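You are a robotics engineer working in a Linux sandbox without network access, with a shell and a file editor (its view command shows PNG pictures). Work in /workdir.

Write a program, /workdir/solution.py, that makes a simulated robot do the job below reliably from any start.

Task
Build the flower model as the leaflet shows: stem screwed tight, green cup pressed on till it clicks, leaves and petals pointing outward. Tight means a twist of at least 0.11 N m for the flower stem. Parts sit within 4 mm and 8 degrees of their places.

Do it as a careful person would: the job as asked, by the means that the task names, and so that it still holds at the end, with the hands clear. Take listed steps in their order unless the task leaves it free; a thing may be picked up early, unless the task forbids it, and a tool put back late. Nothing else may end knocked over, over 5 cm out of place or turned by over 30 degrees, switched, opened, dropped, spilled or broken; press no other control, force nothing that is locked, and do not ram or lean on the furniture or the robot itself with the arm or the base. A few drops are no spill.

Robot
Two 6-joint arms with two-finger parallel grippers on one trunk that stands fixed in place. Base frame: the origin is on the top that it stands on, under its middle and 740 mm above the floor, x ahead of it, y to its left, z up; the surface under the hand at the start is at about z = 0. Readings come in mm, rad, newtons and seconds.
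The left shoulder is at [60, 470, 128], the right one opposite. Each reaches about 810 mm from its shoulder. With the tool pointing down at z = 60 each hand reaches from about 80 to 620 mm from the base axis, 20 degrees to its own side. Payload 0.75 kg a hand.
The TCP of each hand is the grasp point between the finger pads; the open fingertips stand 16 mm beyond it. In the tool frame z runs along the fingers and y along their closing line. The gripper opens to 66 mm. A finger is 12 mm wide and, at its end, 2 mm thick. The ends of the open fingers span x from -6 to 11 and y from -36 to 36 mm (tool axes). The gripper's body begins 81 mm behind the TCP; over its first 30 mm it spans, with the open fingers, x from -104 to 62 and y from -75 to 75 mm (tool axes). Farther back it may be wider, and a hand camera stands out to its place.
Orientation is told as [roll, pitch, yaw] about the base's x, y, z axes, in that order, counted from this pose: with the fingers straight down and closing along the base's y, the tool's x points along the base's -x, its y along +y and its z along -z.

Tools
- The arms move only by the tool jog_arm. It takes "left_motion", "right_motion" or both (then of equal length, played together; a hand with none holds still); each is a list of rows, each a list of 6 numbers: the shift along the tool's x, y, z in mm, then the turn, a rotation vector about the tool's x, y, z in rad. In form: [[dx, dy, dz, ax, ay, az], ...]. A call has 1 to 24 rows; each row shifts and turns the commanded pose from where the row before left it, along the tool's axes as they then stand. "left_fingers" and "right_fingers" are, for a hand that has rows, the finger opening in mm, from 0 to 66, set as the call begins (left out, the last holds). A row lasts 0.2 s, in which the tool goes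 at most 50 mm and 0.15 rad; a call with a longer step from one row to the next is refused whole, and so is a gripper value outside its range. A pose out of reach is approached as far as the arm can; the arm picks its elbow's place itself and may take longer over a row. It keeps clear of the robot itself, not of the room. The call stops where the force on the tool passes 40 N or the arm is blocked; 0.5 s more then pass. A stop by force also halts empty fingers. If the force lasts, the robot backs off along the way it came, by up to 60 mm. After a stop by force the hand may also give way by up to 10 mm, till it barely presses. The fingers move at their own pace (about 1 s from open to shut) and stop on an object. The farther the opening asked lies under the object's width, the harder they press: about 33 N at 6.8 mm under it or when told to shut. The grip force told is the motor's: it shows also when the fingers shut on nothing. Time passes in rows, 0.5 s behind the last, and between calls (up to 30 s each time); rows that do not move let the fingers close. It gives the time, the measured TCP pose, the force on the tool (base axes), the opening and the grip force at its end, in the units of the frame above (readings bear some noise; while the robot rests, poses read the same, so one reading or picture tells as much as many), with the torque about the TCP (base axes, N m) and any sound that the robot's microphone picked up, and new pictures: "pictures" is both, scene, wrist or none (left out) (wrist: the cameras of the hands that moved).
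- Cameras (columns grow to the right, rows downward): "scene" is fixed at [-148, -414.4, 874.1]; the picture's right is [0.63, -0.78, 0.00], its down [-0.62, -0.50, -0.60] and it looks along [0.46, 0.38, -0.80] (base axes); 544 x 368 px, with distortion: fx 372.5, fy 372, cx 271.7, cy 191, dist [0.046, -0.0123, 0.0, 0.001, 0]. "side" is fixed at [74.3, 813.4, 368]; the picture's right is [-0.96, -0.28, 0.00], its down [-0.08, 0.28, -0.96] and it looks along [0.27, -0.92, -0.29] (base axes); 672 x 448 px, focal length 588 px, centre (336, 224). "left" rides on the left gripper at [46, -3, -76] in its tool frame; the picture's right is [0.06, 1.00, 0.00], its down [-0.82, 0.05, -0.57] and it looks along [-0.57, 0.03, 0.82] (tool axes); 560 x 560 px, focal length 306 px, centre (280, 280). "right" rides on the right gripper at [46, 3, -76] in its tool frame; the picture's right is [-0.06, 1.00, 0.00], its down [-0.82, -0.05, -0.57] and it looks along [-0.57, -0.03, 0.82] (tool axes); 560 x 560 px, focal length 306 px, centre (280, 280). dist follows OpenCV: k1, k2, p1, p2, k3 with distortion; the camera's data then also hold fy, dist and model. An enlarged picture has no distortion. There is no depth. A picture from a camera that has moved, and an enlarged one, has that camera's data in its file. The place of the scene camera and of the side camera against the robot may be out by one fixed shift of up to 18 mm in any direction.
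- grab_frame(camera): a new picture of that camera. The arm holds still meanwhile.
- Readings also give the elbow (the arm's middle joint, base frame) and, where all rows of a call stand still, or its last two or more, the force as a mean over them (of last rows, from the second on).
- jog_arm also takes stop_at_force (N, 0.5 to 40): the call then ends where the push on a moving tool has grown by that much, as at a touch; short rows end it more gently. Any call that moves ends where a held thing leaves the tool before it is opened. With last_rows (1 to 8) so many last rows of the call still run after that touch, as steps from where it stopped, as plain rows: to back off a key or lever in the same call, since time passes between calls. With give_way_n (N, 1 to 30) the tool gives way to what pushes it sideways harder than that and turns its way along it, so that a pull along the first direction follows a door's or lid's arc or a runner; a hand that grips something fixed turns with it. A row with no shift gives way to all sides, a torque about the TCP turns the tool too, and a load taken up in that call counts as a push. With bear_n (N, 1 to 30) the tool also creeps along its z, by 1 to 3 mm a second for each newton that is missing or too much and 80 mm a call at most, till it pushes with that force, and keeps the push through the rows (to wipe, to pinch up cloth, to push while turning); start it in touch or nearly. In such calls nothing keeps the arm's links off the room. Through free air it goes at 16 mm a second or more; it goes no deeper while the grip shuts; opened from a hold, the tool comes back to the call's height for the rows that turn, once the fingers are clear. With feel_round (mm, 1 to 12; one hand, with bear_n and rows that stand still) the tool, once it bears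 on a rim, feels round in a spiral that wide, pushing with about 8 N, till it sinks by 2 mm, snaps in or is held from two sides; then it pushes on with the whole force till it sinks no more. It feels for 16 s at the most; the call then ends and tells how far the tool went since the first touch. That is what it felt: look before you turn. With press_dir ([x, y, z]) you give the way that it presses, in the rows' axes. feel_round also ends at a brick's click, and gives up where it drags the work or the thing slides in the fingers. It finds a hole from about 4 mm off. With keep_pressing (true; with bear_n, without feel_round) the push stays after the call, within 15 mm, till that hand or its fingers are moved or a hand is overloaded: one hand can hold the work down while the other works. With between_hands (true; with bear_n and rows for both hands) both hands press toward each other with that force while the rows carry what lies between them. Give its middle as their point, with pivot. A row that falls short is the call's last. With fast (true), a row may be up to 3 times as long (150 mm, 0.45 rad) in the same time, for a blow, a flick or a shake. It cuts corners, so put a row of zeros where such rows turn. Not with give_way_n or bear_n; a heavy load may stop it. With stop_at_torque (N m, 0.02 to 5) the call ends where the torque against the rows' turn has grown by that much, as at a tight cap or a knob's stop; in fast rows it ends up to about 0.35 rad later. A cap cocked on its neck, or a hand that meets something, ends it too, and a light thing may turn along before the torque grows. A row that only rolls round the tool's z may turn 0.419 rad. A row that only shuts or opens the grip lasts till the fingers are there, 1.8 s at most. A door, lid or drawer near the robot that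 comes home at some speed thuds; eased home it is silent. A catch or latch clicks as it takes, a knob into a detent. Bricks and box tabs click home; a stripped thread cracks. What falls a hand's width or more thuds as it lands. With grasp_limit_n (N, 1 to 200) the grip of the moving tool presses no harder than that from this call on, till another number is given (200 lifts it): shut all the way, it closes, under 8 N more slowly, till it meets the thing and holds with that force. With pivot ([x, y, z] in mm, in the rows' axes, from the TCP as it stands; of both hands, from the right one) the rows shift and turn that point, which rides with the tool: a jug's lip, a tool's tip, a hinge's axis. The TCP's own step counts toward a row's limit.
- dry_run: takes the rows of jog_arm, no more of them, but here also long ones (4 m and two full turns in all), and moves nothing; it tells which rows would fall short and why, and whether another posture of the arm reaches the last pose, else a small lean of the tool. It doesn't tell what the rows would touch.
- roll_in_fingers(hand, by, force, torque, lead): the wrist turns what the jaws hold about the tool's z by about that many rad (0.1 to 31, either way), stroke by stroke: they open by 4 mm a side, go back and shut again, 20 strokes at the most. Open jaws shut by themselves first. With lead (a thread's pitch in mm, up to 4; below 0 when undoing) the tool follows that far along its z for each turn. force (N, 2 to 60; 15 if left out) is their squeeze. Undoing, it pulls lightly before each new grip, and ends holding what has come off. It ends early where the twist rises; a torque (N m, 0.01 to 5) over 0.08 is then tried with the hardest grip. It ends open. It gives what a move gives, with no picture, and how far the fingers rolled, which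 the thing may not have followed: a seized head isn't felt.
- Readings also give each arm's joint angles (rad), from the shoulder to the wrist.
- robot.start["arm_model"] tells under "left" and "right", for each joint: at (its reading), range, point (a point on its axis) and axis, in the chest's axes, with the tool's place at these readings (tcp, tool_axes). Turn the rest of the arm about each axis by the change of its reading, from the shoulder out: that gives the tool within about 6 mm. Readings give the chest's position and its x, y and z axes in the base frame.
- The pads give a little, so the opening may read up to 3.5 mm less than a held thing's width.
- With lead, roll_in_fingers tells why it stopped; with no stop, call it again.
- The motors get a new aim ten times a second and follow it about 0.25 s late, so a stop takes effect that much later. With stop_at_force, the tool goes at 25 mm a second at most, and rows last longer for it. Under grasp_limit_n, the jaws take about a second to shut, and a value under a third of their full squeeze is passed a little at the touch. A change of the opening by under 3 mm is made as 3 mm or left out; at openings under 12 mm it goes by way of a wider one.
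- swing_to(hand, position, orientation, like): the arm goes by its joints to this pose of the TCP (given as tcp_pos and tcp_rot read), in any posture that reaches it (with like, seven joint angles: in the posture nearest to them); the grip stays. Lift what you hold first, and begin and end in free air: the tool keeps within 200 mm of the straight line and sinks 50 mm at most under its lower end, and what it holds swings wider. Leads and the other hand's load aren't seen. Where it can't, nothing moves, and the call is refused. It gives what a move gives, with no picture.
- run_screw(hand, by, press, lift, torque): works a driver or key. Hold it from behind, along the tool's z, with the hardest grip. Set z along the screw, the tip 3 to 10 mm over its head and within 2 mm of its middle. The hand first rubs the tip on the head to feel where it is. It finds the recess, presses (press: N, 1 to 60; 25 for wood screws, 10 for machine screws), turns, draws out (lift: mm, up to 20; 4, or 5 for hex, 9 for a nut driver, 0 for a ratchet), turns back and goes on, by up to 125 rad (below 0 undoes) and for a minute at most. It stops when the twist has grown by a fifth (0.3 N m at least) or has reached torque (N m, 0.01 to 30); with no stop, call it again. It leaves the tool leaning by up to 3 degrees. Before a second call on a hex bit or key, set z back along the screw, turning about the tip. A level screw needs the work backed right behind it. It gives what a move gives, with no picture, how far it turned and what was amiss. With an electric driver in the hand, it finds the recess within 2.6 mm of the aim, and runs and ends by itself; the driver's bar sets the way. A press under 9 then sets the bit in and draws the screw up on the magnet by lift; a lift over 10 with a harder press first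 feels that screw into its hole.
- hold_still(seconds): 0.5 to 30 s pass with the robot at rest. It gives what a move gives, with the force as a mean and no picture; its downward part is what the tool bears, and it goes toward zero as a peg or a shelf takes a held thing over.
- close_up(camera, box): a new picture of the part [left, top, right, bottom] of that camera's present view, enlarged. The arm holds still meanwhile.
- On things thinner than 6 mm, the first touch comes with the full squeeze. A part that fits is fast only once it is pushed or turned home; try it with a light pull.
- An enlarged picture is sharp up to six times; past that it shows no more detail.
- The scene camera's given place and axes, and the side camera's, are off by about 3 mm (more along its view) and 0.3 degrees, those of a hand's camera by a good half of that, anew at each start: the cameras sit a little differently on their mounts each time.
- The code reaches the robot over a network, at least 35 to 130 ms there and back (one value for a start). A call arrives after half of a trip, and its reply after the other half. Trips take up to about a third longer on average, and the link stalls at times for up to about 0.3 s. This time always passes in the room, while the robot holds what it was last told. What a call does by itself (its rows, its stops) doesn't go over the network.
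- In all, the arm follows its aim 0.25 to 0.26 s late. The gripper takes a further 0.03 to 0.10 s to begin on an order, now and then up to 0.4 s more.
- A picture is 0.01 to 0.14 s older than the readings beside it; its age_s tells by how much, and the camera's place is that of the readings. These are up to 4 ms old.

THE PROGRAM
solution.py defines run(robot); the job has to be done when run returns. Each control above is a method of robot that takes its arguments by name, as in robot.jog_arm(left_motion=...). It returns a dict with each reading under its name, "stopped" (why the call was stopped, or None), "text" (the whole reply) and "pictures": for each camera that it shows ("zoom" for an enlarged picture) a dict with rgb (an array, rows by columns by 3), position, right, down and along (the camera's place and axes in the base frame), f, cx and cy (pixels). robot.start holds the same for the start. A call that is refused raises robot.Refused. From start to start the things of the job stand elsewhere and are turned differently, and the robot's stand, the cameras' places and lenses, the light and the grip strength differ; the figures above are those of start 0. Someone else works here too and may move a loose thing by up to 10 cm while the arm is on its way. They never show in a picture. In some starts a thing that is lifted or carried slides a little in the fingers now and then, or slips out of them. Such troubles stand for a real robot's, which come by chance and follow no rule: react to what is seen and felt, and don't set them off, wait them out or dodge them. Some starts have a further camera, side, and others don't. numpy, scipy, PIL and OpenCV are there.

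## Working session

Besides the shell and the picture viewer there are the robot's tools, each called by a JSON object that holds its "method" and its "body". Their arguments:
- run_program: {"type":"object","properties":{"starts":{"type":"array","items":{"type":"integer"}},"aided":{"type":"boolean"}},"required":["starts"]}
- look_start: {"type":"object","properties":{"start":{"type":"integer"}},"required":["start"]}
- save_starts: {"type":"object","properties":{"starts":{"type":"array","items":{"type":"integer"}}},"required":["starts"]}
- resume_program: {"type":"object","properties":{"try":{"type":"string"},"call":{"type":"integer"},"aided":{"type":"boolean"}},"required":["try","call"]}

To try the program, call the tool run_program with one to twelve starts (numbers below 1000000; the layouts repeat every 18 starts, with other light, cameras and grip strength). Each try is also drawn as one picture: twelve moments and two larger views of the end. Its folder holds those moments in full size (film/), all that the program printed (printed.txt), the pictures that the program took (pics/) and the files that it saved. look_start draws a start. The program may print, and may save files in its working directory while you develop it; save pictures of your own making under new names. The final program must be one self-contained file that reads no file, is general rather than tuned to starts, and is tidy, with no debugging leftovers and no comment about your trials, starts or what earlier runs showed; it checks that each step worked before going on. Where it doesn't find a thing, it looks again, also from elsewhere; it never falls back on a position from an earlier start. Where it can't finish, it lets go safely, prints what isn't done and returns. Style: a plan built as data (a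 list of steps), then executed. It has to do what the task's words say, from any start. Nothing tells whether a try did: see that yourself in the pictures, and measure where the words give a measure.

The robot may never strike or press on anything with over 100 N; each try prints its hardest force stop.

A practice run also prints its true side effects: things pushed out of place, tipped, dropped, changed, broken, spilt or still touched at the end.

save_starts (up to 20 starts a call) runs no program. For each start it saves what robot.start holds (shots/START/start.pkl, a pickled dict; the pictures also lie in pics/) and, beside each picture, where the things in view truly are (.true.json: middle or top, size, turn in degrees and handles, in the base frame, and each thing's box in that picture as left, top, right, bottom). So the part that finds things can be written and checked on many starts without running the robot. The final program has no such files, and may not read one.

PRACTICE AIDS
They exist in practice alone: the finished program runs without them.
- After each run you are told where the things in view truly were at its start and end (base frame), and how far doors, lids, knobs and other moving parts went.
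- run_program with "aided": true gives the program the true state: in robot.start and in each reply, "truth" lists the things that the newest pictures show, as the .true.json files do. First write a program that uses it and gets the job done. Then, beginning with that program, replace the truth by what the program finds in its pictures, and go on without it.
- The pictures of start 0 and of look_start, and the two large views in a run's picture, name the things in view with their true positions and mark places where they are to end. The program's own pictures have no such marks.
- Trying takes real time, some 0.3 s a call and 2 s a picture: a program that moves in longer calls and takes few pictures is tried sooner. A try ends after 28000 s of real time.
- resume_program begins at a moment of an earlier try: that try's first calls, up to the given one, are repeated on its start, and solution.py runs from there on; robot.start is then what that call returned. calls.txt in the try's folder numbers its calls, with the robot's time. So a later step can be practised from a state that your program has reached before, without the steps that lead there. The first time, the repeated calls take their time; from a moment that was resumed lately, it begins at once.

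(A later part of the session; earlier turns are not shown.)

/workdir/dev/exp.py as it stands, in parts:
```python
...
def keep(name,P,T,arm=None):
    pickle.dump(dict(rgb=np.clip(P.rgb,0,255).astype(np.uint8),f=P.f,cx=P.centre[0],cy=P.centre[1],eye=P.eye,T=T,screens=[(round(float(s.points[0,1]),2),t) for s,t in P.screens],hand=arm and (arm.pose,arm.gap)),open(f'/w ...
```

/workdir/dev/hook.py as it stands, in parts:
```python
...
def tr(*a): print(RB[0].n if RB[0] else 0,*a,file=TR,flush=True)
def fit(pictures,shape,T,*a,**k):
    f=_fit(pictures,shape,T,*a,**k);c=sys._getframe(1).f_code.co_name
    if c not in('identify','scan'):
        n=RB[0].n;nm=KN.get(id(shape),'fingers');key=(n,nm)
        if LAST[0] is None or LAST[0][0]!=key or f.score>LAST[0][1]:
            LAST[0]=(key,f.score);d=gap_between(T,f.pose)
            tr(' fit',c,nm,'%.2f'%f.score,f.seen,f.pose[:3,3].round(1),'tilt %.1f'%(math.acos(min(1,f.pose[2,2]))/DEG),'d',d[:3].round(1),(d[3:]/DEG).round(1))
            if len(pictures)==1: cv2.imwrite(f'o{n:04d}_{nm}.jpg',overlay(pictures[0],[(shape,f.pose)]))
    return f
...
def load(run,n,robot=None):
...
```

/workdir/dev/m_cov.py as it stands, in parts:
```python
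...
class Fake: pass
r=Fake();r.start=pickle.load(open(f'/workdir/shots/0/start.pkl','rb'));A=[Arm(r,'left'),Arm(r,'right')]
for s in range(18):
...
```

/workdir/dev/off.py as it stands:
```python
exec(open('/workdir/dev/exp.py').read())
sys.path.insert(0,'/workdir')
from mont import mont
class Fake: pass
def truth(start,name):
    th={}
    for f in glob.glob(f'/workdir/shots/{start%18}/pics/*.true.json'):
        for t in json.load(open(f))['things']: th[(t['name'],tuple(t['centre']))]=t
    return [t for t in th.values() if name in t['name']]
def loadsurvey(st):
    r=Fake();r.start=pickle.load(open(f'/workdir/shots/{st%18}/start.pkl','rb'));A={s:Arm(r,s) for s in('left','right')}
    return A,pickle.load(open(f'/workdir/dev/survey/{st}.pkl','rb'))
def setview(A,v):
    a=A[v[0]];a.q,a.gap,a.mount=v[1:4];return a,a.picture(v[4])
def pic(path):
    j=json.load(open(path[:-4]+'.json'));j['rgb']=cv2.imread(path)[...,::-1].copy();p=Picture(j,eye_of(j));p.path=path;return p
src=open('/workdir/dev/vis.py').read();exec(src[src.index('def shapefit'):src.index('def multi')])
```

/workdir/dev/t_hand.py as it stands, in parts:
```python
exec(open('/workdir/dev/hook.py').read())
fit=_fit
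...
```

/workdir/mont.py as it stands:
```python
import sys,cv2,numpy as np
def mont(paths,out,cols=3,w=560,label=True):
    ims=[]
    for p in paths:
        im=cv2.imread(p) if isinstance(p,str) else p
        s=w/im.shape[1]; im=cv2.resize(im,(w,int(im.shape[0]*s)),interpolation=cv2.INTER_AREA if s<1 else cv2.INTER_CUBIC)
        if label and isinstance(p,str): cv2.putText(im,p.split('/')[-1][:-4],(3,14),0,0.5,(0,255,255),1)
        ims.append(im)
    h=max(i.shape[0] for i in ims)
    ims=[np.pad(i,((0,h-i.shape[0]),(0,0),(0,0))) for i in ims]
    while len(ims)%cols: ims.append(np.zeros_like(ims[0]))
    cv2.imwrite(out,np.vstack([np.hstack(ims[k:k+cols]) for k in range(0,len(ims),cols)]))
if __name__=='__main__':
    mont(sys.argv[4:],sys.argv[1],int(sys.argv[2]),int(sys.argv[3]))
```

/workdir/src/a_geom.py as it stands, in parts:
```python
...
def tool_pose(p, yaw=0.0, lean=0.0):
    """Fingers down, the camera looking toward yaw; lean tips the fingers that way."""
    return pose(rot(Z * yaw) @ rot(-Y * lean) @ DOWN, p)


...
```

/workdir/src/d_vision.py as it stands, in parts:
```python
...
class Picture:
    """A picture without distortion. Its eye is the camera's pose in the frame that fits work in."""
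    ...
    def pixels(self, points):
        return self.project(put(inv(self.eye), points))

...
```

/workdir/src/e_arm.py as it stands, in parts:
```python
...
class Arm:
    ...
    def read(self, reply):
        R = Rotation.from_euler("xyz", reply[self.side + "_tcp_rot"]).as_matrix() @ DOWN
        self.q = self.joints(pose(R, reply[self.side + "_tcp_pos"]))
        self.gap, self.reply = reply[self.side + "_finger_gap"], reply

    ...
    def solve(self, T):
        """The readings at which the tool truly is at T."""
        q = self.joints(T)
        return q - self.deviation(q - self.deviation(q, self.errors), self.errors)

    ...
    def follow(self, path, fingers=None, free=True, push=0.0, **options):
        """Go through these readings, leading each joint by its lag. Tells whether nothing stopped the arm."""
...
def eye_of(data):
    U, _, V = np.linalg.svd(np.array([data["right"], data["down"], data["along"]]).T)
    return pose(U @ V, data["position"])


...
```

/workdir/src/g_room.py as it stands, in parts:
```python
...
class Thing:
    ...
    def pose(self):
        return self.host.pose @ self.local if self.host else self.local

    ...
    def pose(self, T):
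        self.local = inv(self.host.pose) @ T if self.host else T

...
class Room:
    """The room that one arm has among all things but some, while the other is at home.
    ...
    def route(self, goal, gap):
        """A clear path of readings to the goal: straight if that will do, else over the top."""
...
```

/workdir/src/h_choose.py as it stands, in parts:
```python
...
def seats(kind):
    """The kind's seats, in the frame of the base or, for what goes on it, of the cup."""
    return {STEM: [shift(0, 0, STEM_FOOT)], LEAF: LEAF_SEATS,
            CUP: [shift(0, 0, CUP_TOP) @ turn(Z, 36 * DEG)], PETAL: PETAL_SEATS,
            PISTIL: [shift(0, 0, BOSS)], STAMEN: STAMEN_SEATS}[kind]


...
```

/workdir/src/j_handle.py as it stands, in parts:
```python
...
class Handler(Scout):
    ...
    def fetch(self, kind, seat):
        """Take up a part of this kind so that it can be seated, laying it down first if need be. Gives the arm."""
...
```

```bash
cd /workdir; cat > solution.py <<'EOF'
exec(open('/workdir/dev/hook.py').read())
def run(robot):
    b=load('031_start0',297,robot);L,R=b.arms;cup=b.table.one(CUP)
    b.fetch(CUP,b.table.one(BASE).pose@seats(CUP)[0])
    L.follow([L.solve(tool_pose([330,620,300],0))])
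    S=R.robot.start;side=pickle.load(open('/workdir/shots/0/start.pkl','rb'))['pictures']['side'];P=Picture(side,eye_of(side))
    b.go=lambda a,T:a.follow(Room(b.table,a).route(a.solve(T),26))
    for k,(yaw,lean) in enumerate(((106,94),(106,76),(106,55),(106,5))):
        b.go(R,tool_pose([350,-100,330],yaw*DEG,lean*DEG))
        u,v=P.pixels(put(cup.pose,[0,0,-30])).astype(int).tolist()
        r=R.robot.close_up(camera='side',box=[u-56,v-37,u+56,v+38]);d=r['pictures']['zoom'];p=Picture(d,eye_of(d));keep(f'cupfoot{k}',p,cup.pose);cv2.imwrite(f'u{k}.png',d['rgb'][...,::-1])
EOF
```

```text
(no output)
```

{"method": "resume_program", "body": {"try": "031_start0", "call": 297}}

```text
start 0: the program crashed; ended at 416 s after 16 calls; force stops 0; side effects: flower cup is still touched; picture: runs/035_start0/film.png
truly, at the start (base frame, mm): flower model base middle [338.0, -11.0, 26.0], turned 87.0 degrees; model petal middle [213.0, 347.0, 5.0], turned 25.0 degrees; model petal middle [345.0, 284.0, 35.0], turned -90.0 degrees; model petal middle [430.0, 284.0, 35.0], turned -90.0 degrees; model petal middle [300.0, 164.0, 35.0], turned -90.0 degrees; model petal middle [390.0, 164.0, 35.0], turned -90.0 degrees; model leaf middle [460.0, -340.0, 41.0], turned -90.0 degrees; model leaf middle [341.0, -431.0, 3.0], turned -166.0 degrees; model stamen middle [253.0, -195.0, 44.0], turned -90.0 degrees; model stamen middle [253.0, -237.0, 44.0], turned -90.0 degrees; model stamen middle [253.0, -279.0, 44.0], turned -90.0 degrees; model stamen middle [253.0, -321.0, 44.0], turned -90.0 degrees; model stamen middle [253.0, -363.0, 44.0], turned -90.0 degrees; model pistil middle [278.0, -137.0, 47.0], turned 37.0 degrees; flower stem middle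 [305.0, -230.0, 67.0], turned -90.0 degrees; sepal cup middle [400.0, -195.0, 34.0], turned -90.0 degrees
truly, at the end (base frame, mm): flower model base middle [338.0, -11.0, 26.0], turned 86.0 degrees; model petal middle [213.0, 347.0, 5.0], turned 25.0 degrees; model petal middle [345.0, 284.0, 35.0], turned -90.0 degrees; model petal middle [430.0, 284.0, 35.0], turned -90.0 degrees; model petal middle [300.0, 164.0, 35.0], turned -90.0 degrees; model petal middle [390.0, 164.0, 35.0], turned -90.0 degrees; model leaf middle [372.0, 67.0, 50.0], turned 66.0 degrees; model leaf middle [361.0, -94.0, 50.0], turned -73.0 degrees; model stamen middle [253.0, -195.0, 44.0], turned -90.0 degrees; model stamen middle [253.0, -237.0, 44.0], turned -90.0 degrees; model stamen middle [253.0, -279.0, 44.0], turned -90.0 degrees; model stamen middle [253.0, -321.0, 44.0], turned -90.0 degrees; model stamen middle [253.0, -363.0, 44.0], turned -90.0 degrees; model pistil middle [278.0, -137.0, 47.0], turned 37.0 degrees; flower stem middle [338.0, -11.0, 91.0], turned -149.0 degrees; sepal cup middle [337.0, -73.0, 315.0], turned 5.0 degrees
Traceback (most recent call last):
  File "solution.py", line 11, in run
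    r=R.robot.close_up(camera='side',box=[u-56,v-37,u+56,v+38]);d=r['pictures']['zoom'];p=Picture(d,eye_of(d));keep(f'cupfoot{k}',p,cup.pose);cv2.imwrite(f'u{k}.png',d['rgb'][...,::-1])
                                                                                                               ^^^^
NameError: name 'keep' is not defined
```

```bash
cd /workdir; R=$(ls -d runs/* | tail -1); rm -f v/*; python3 mont.py v/a.png 2 780 $R/u?.png
```

```text
[ WARN:0@0.007] global loadsave.cpp:275 findDecoder imread_('runs/035_start0/u?.png'): can't open/read file: check file path/integrity
Traceback (most recent call last):
  File "/workdir/mont.py", line 14, in <module>
    mont(sys.argv[4:],sys.argv[1],int(sys.argv[2]),int(sys.argv[3]))
    ~~~~^^^^^^^^^^^^^^^^^^^^^^^^^^^^^^^^^^^^^^^^^^^^^^^^^^^^^^^^^^^^
  File "/workdir/mont.py", line 6, in mont
    s=w/im.shape[1]; im=cv2.resize(im,(w,int(im.shape[0]*s)),interpolation=cv2.INTER_AREA if s<1 else cv2.INTER_CUBIC)
        ^^^^^^^^
AttributeError: 'NoneType' object has no attribute 'shape'
```

View /workdir/v/a.png

```text
The path /workdir/v/a.png does not exist. Please provide a valid path.
```

```bash
cd /workdir; sed -i "s/keep(f'cupfoot{k}',p,cup.pose);/pickle.dump((d,cup.pose),open(f'u{k}.pkl','wb'));/" solution.py
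```

```text
(no output)
```

{"method": "resume_program", "body": {"try": "031_start0", "call": 297}}

```text
start 0: the program ran to its end; ended at 421 s after 22 calls; force stops 0; side effects: flower cup is still touched; picture: runs/036_start0/film.png
truly, at the start (base frame, mm): flower model base middle [338.0, -11.0, 26.0], turned 87.0 degrees; model petal middle [213.0, 347.0, 5.0], turned 25.0 degrees; model petal middle [345.0, 284.0, 35.0], turned -90.0 degrees; model petal middle [430.0, 284.0, 35.0], turned -90.0 degrees; model petal middle [300.0, 164.0, 35.0], turned -90.0 degrees; model petal middle [390.0, 164.0, 35.0], turned -90.0 degrees; model leaf middle [460.0, -340.0, 41.0], turned -90.0 degrees; model leaf middle [341.0, -431.0, 3.0], turned -166.0 degrees; model stamen middle [253.0, -195.0, 44.0], turned -90.0 degrees; model stamen middle [253.0, -237.0, 44.0], turned -90.0 degrees; model stamen middle [253.0, -279.0, 44.0], turned -90.0 degrees; model stamen middle [253.0, -321.0, 44.0], turned -90.0 degrees; model stamen middle [253.0, -363.0, 44.0], turned -90.0 degrees; model pistil middle [278.0, -137.0, 47.0], turned 37.0 degrees; flower stem middle [305.0, -230.0, 67.0], turned -90.0 degrees; sepal cup middle [400.0, -195.0, 34.0], turned -90.0 degrees
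truly, at the end (base frame, mm): flower model base middle [338.0, -11.0, 26.0], turned 86.0 degrees; model petal middle [213.0, 347.0, 5.0], turned 25.0 degrees; model petal middle [345.0, 284.0, 35.0], turned -90.0 degrees; model petal middle [430.0, 284.0, 35.0], turned -90.0 degrees; model petal middle [300.0, 164.0, 35.0], turned -90.0 degrees; model petal middle [390.0, 164.0, 35.0], turned -90.0 degrees; model leaf middle [372.0, 67.0, 50.0], turned 66.0 degrees; model leaf middle [361.0, -94.0, 50.0], turned -74.0 degrees; model stamen middle [253.0, -195.0, 44.0], turned -90.0 degrees; model stamen middle [253.0, -237.0, 44.0], turned -90.0 degrees; model stamen middle [253.0, -279.0, 44.0], turned -90.0 degrees; model stamen middle [253.0, -321.0, 44.0], turned -90.0 degrees; model stamen middle [253.0, -363.0, 44.0], turned -90.0 degrees; model pistil middle [278.0, -137.0, 47.0], turned 37.0 degrees; flower stem middle [338.0, -11.0, 91.0], turned -149.0 degrees; sepal cup middle [347.0, -115.0, 298.0], turned -18.0 degrees
```

```bash
cd /workdir; R=$(ls -d runs/* | tail -1); rm -f v/*; python3 mont.py v/a.png 2 780 $R/u?.png
```

```text
(no output)
```

View /workdir/v/a.png

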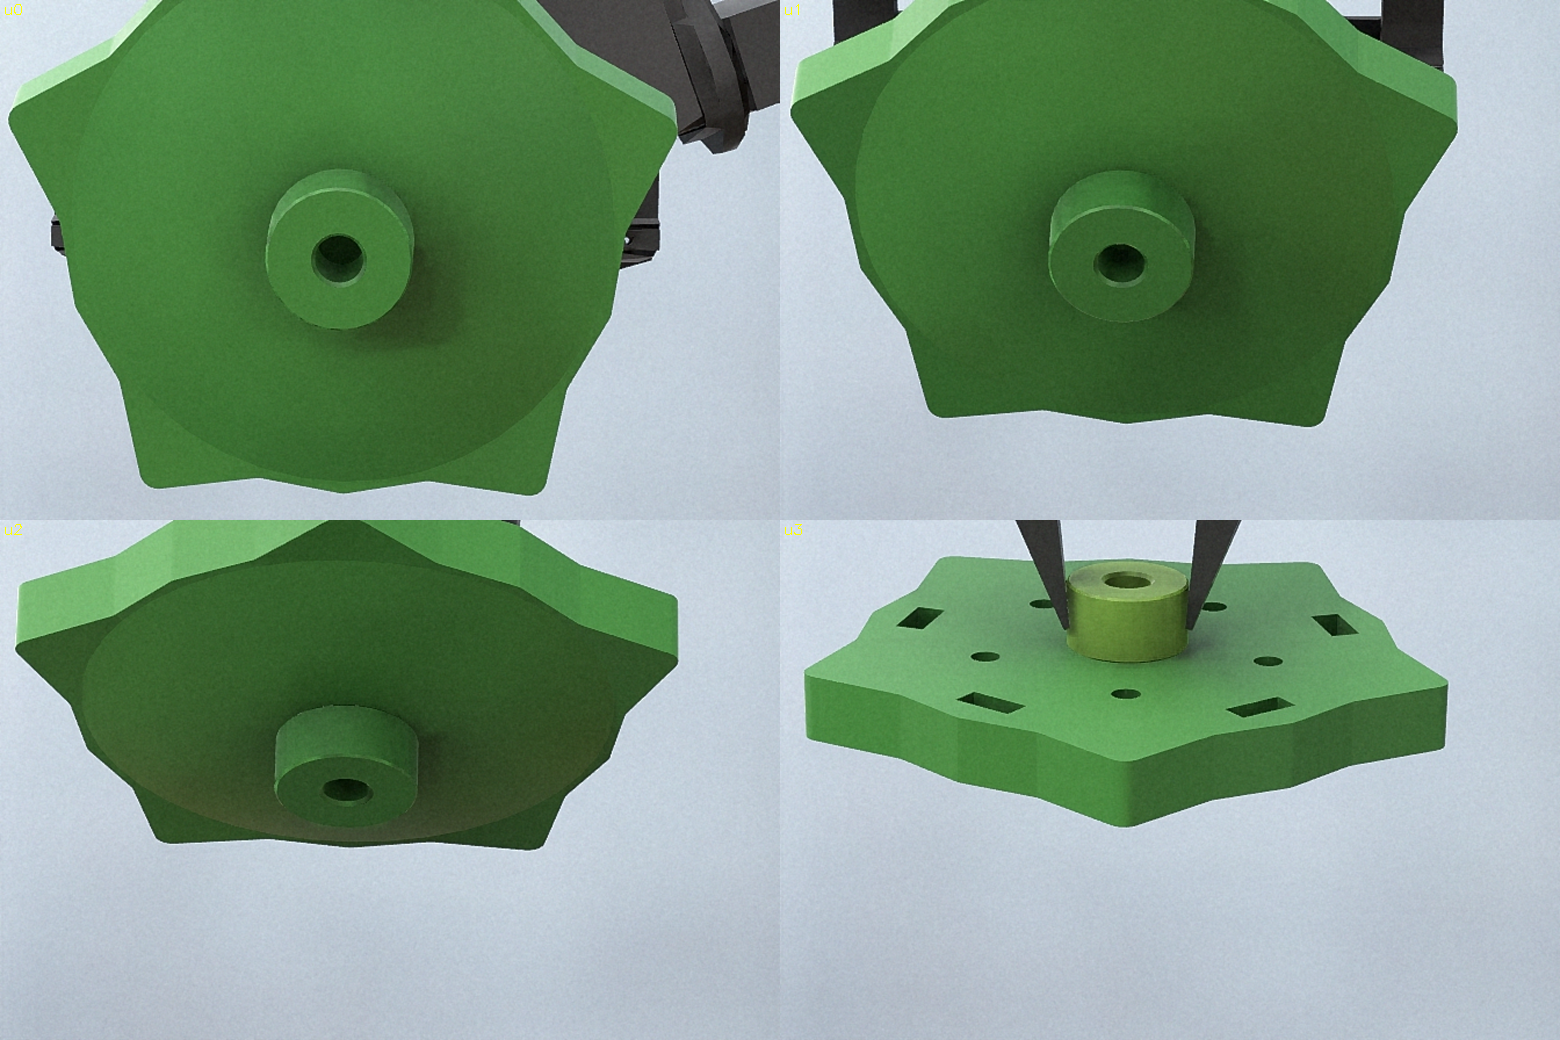

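```bash
cd /workdir; rm -f v/*; R=runs/033_start0; python3 mont.py v/a.png 2 700 $R/o0338_petal.jpg $R/o0343_fingers.jpg; sed -n '42,47p' $R/calls.log | cut -c1-170; cat dev/m_leaflet.py | head -30
```

```text
339 t=445.7 jog_arm {'left_motion': 1} pos [427.0, 341.4, 54.6] F [0.8, 0.1, 3.4] M [0.01, 0.18, -0.19] gap 32.4 0.0 | 
340 t=447.1 jog_arm {'left_motion': 4} pos [427.5, 331.4, 40.2] F [1.6, 0.7, 3.1] M [-0.02, 0.18, -0.17] gap 32.4 0.1 | 
341 t=448.1 jog_arm {'left_motion': 1, 'grasp_limit_n': 200, 'left_fingers': 0.0} pos [427.7, 331.3, 39.4] F [1.8, 1.5, 4.2] M [-0.03, 0.18, -0.2] gap 12.4 32.8 | 
342 t=449.5 jog_arm {'left_motion': 4} pos [428.1, 330.5, 58.0] F [0.6, 0.6, -6.0] M [-0.01, -0.16, 0.17] gap 12.2 33.1 | 
343 t=None close_up {'camera': 'left', 'box': [160, 147, 388, 375]} 
344 t=455.4 jog_arm {'left_motion': 24} pos [356.9, -77.4, 218.5] F [6.3, -14.4, 3.4] M [0.14, 0.16, 0.0] gap 12.2 33.2 | 
exec(open('/workdir/dev/off.py').read())
def make(p):
    return Shape(moved(shift(0,0,p['z'])@turn(Y,-p['a']*DEG)@shift(p['h']/2,0,0),decal(oblong(p['h']/2,p['w'],0),'paper')))
p=dict(z=2,a=68,h=297,w=210)
A,V=loadsurvey(0);E=pickle.load(open('/workdir/dev/err0.pkl','rb'));A['left'].errors,A['right'].errors=E
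Ps=[setview(A,v)[1] for v in V];T=shift(522,41,0)@turn(Z,-1.7*DEG)
for a in(55,62,68,75):
    p['a']=a;r=fit(Ps,make(p),T,25,belief(T,(20,20,1),(.001,.001,.1)));print(a,r.score,r.seen,show(r.pose))
p['a']=68;views=[[P,T,belief(T,2,0.005)] for P in Ps]
p=shapefit(make,p,['a','h','w'],views,rounds=8,reach=25,sig=dict(a=10,h=30,w=10))
S=make(p);mont([overlay(P,[(S,T)]) for P,T,_ in [views[k] for k in(0,2,4,5,7,9)]],'/workdir/v/a.png',3,450)
```

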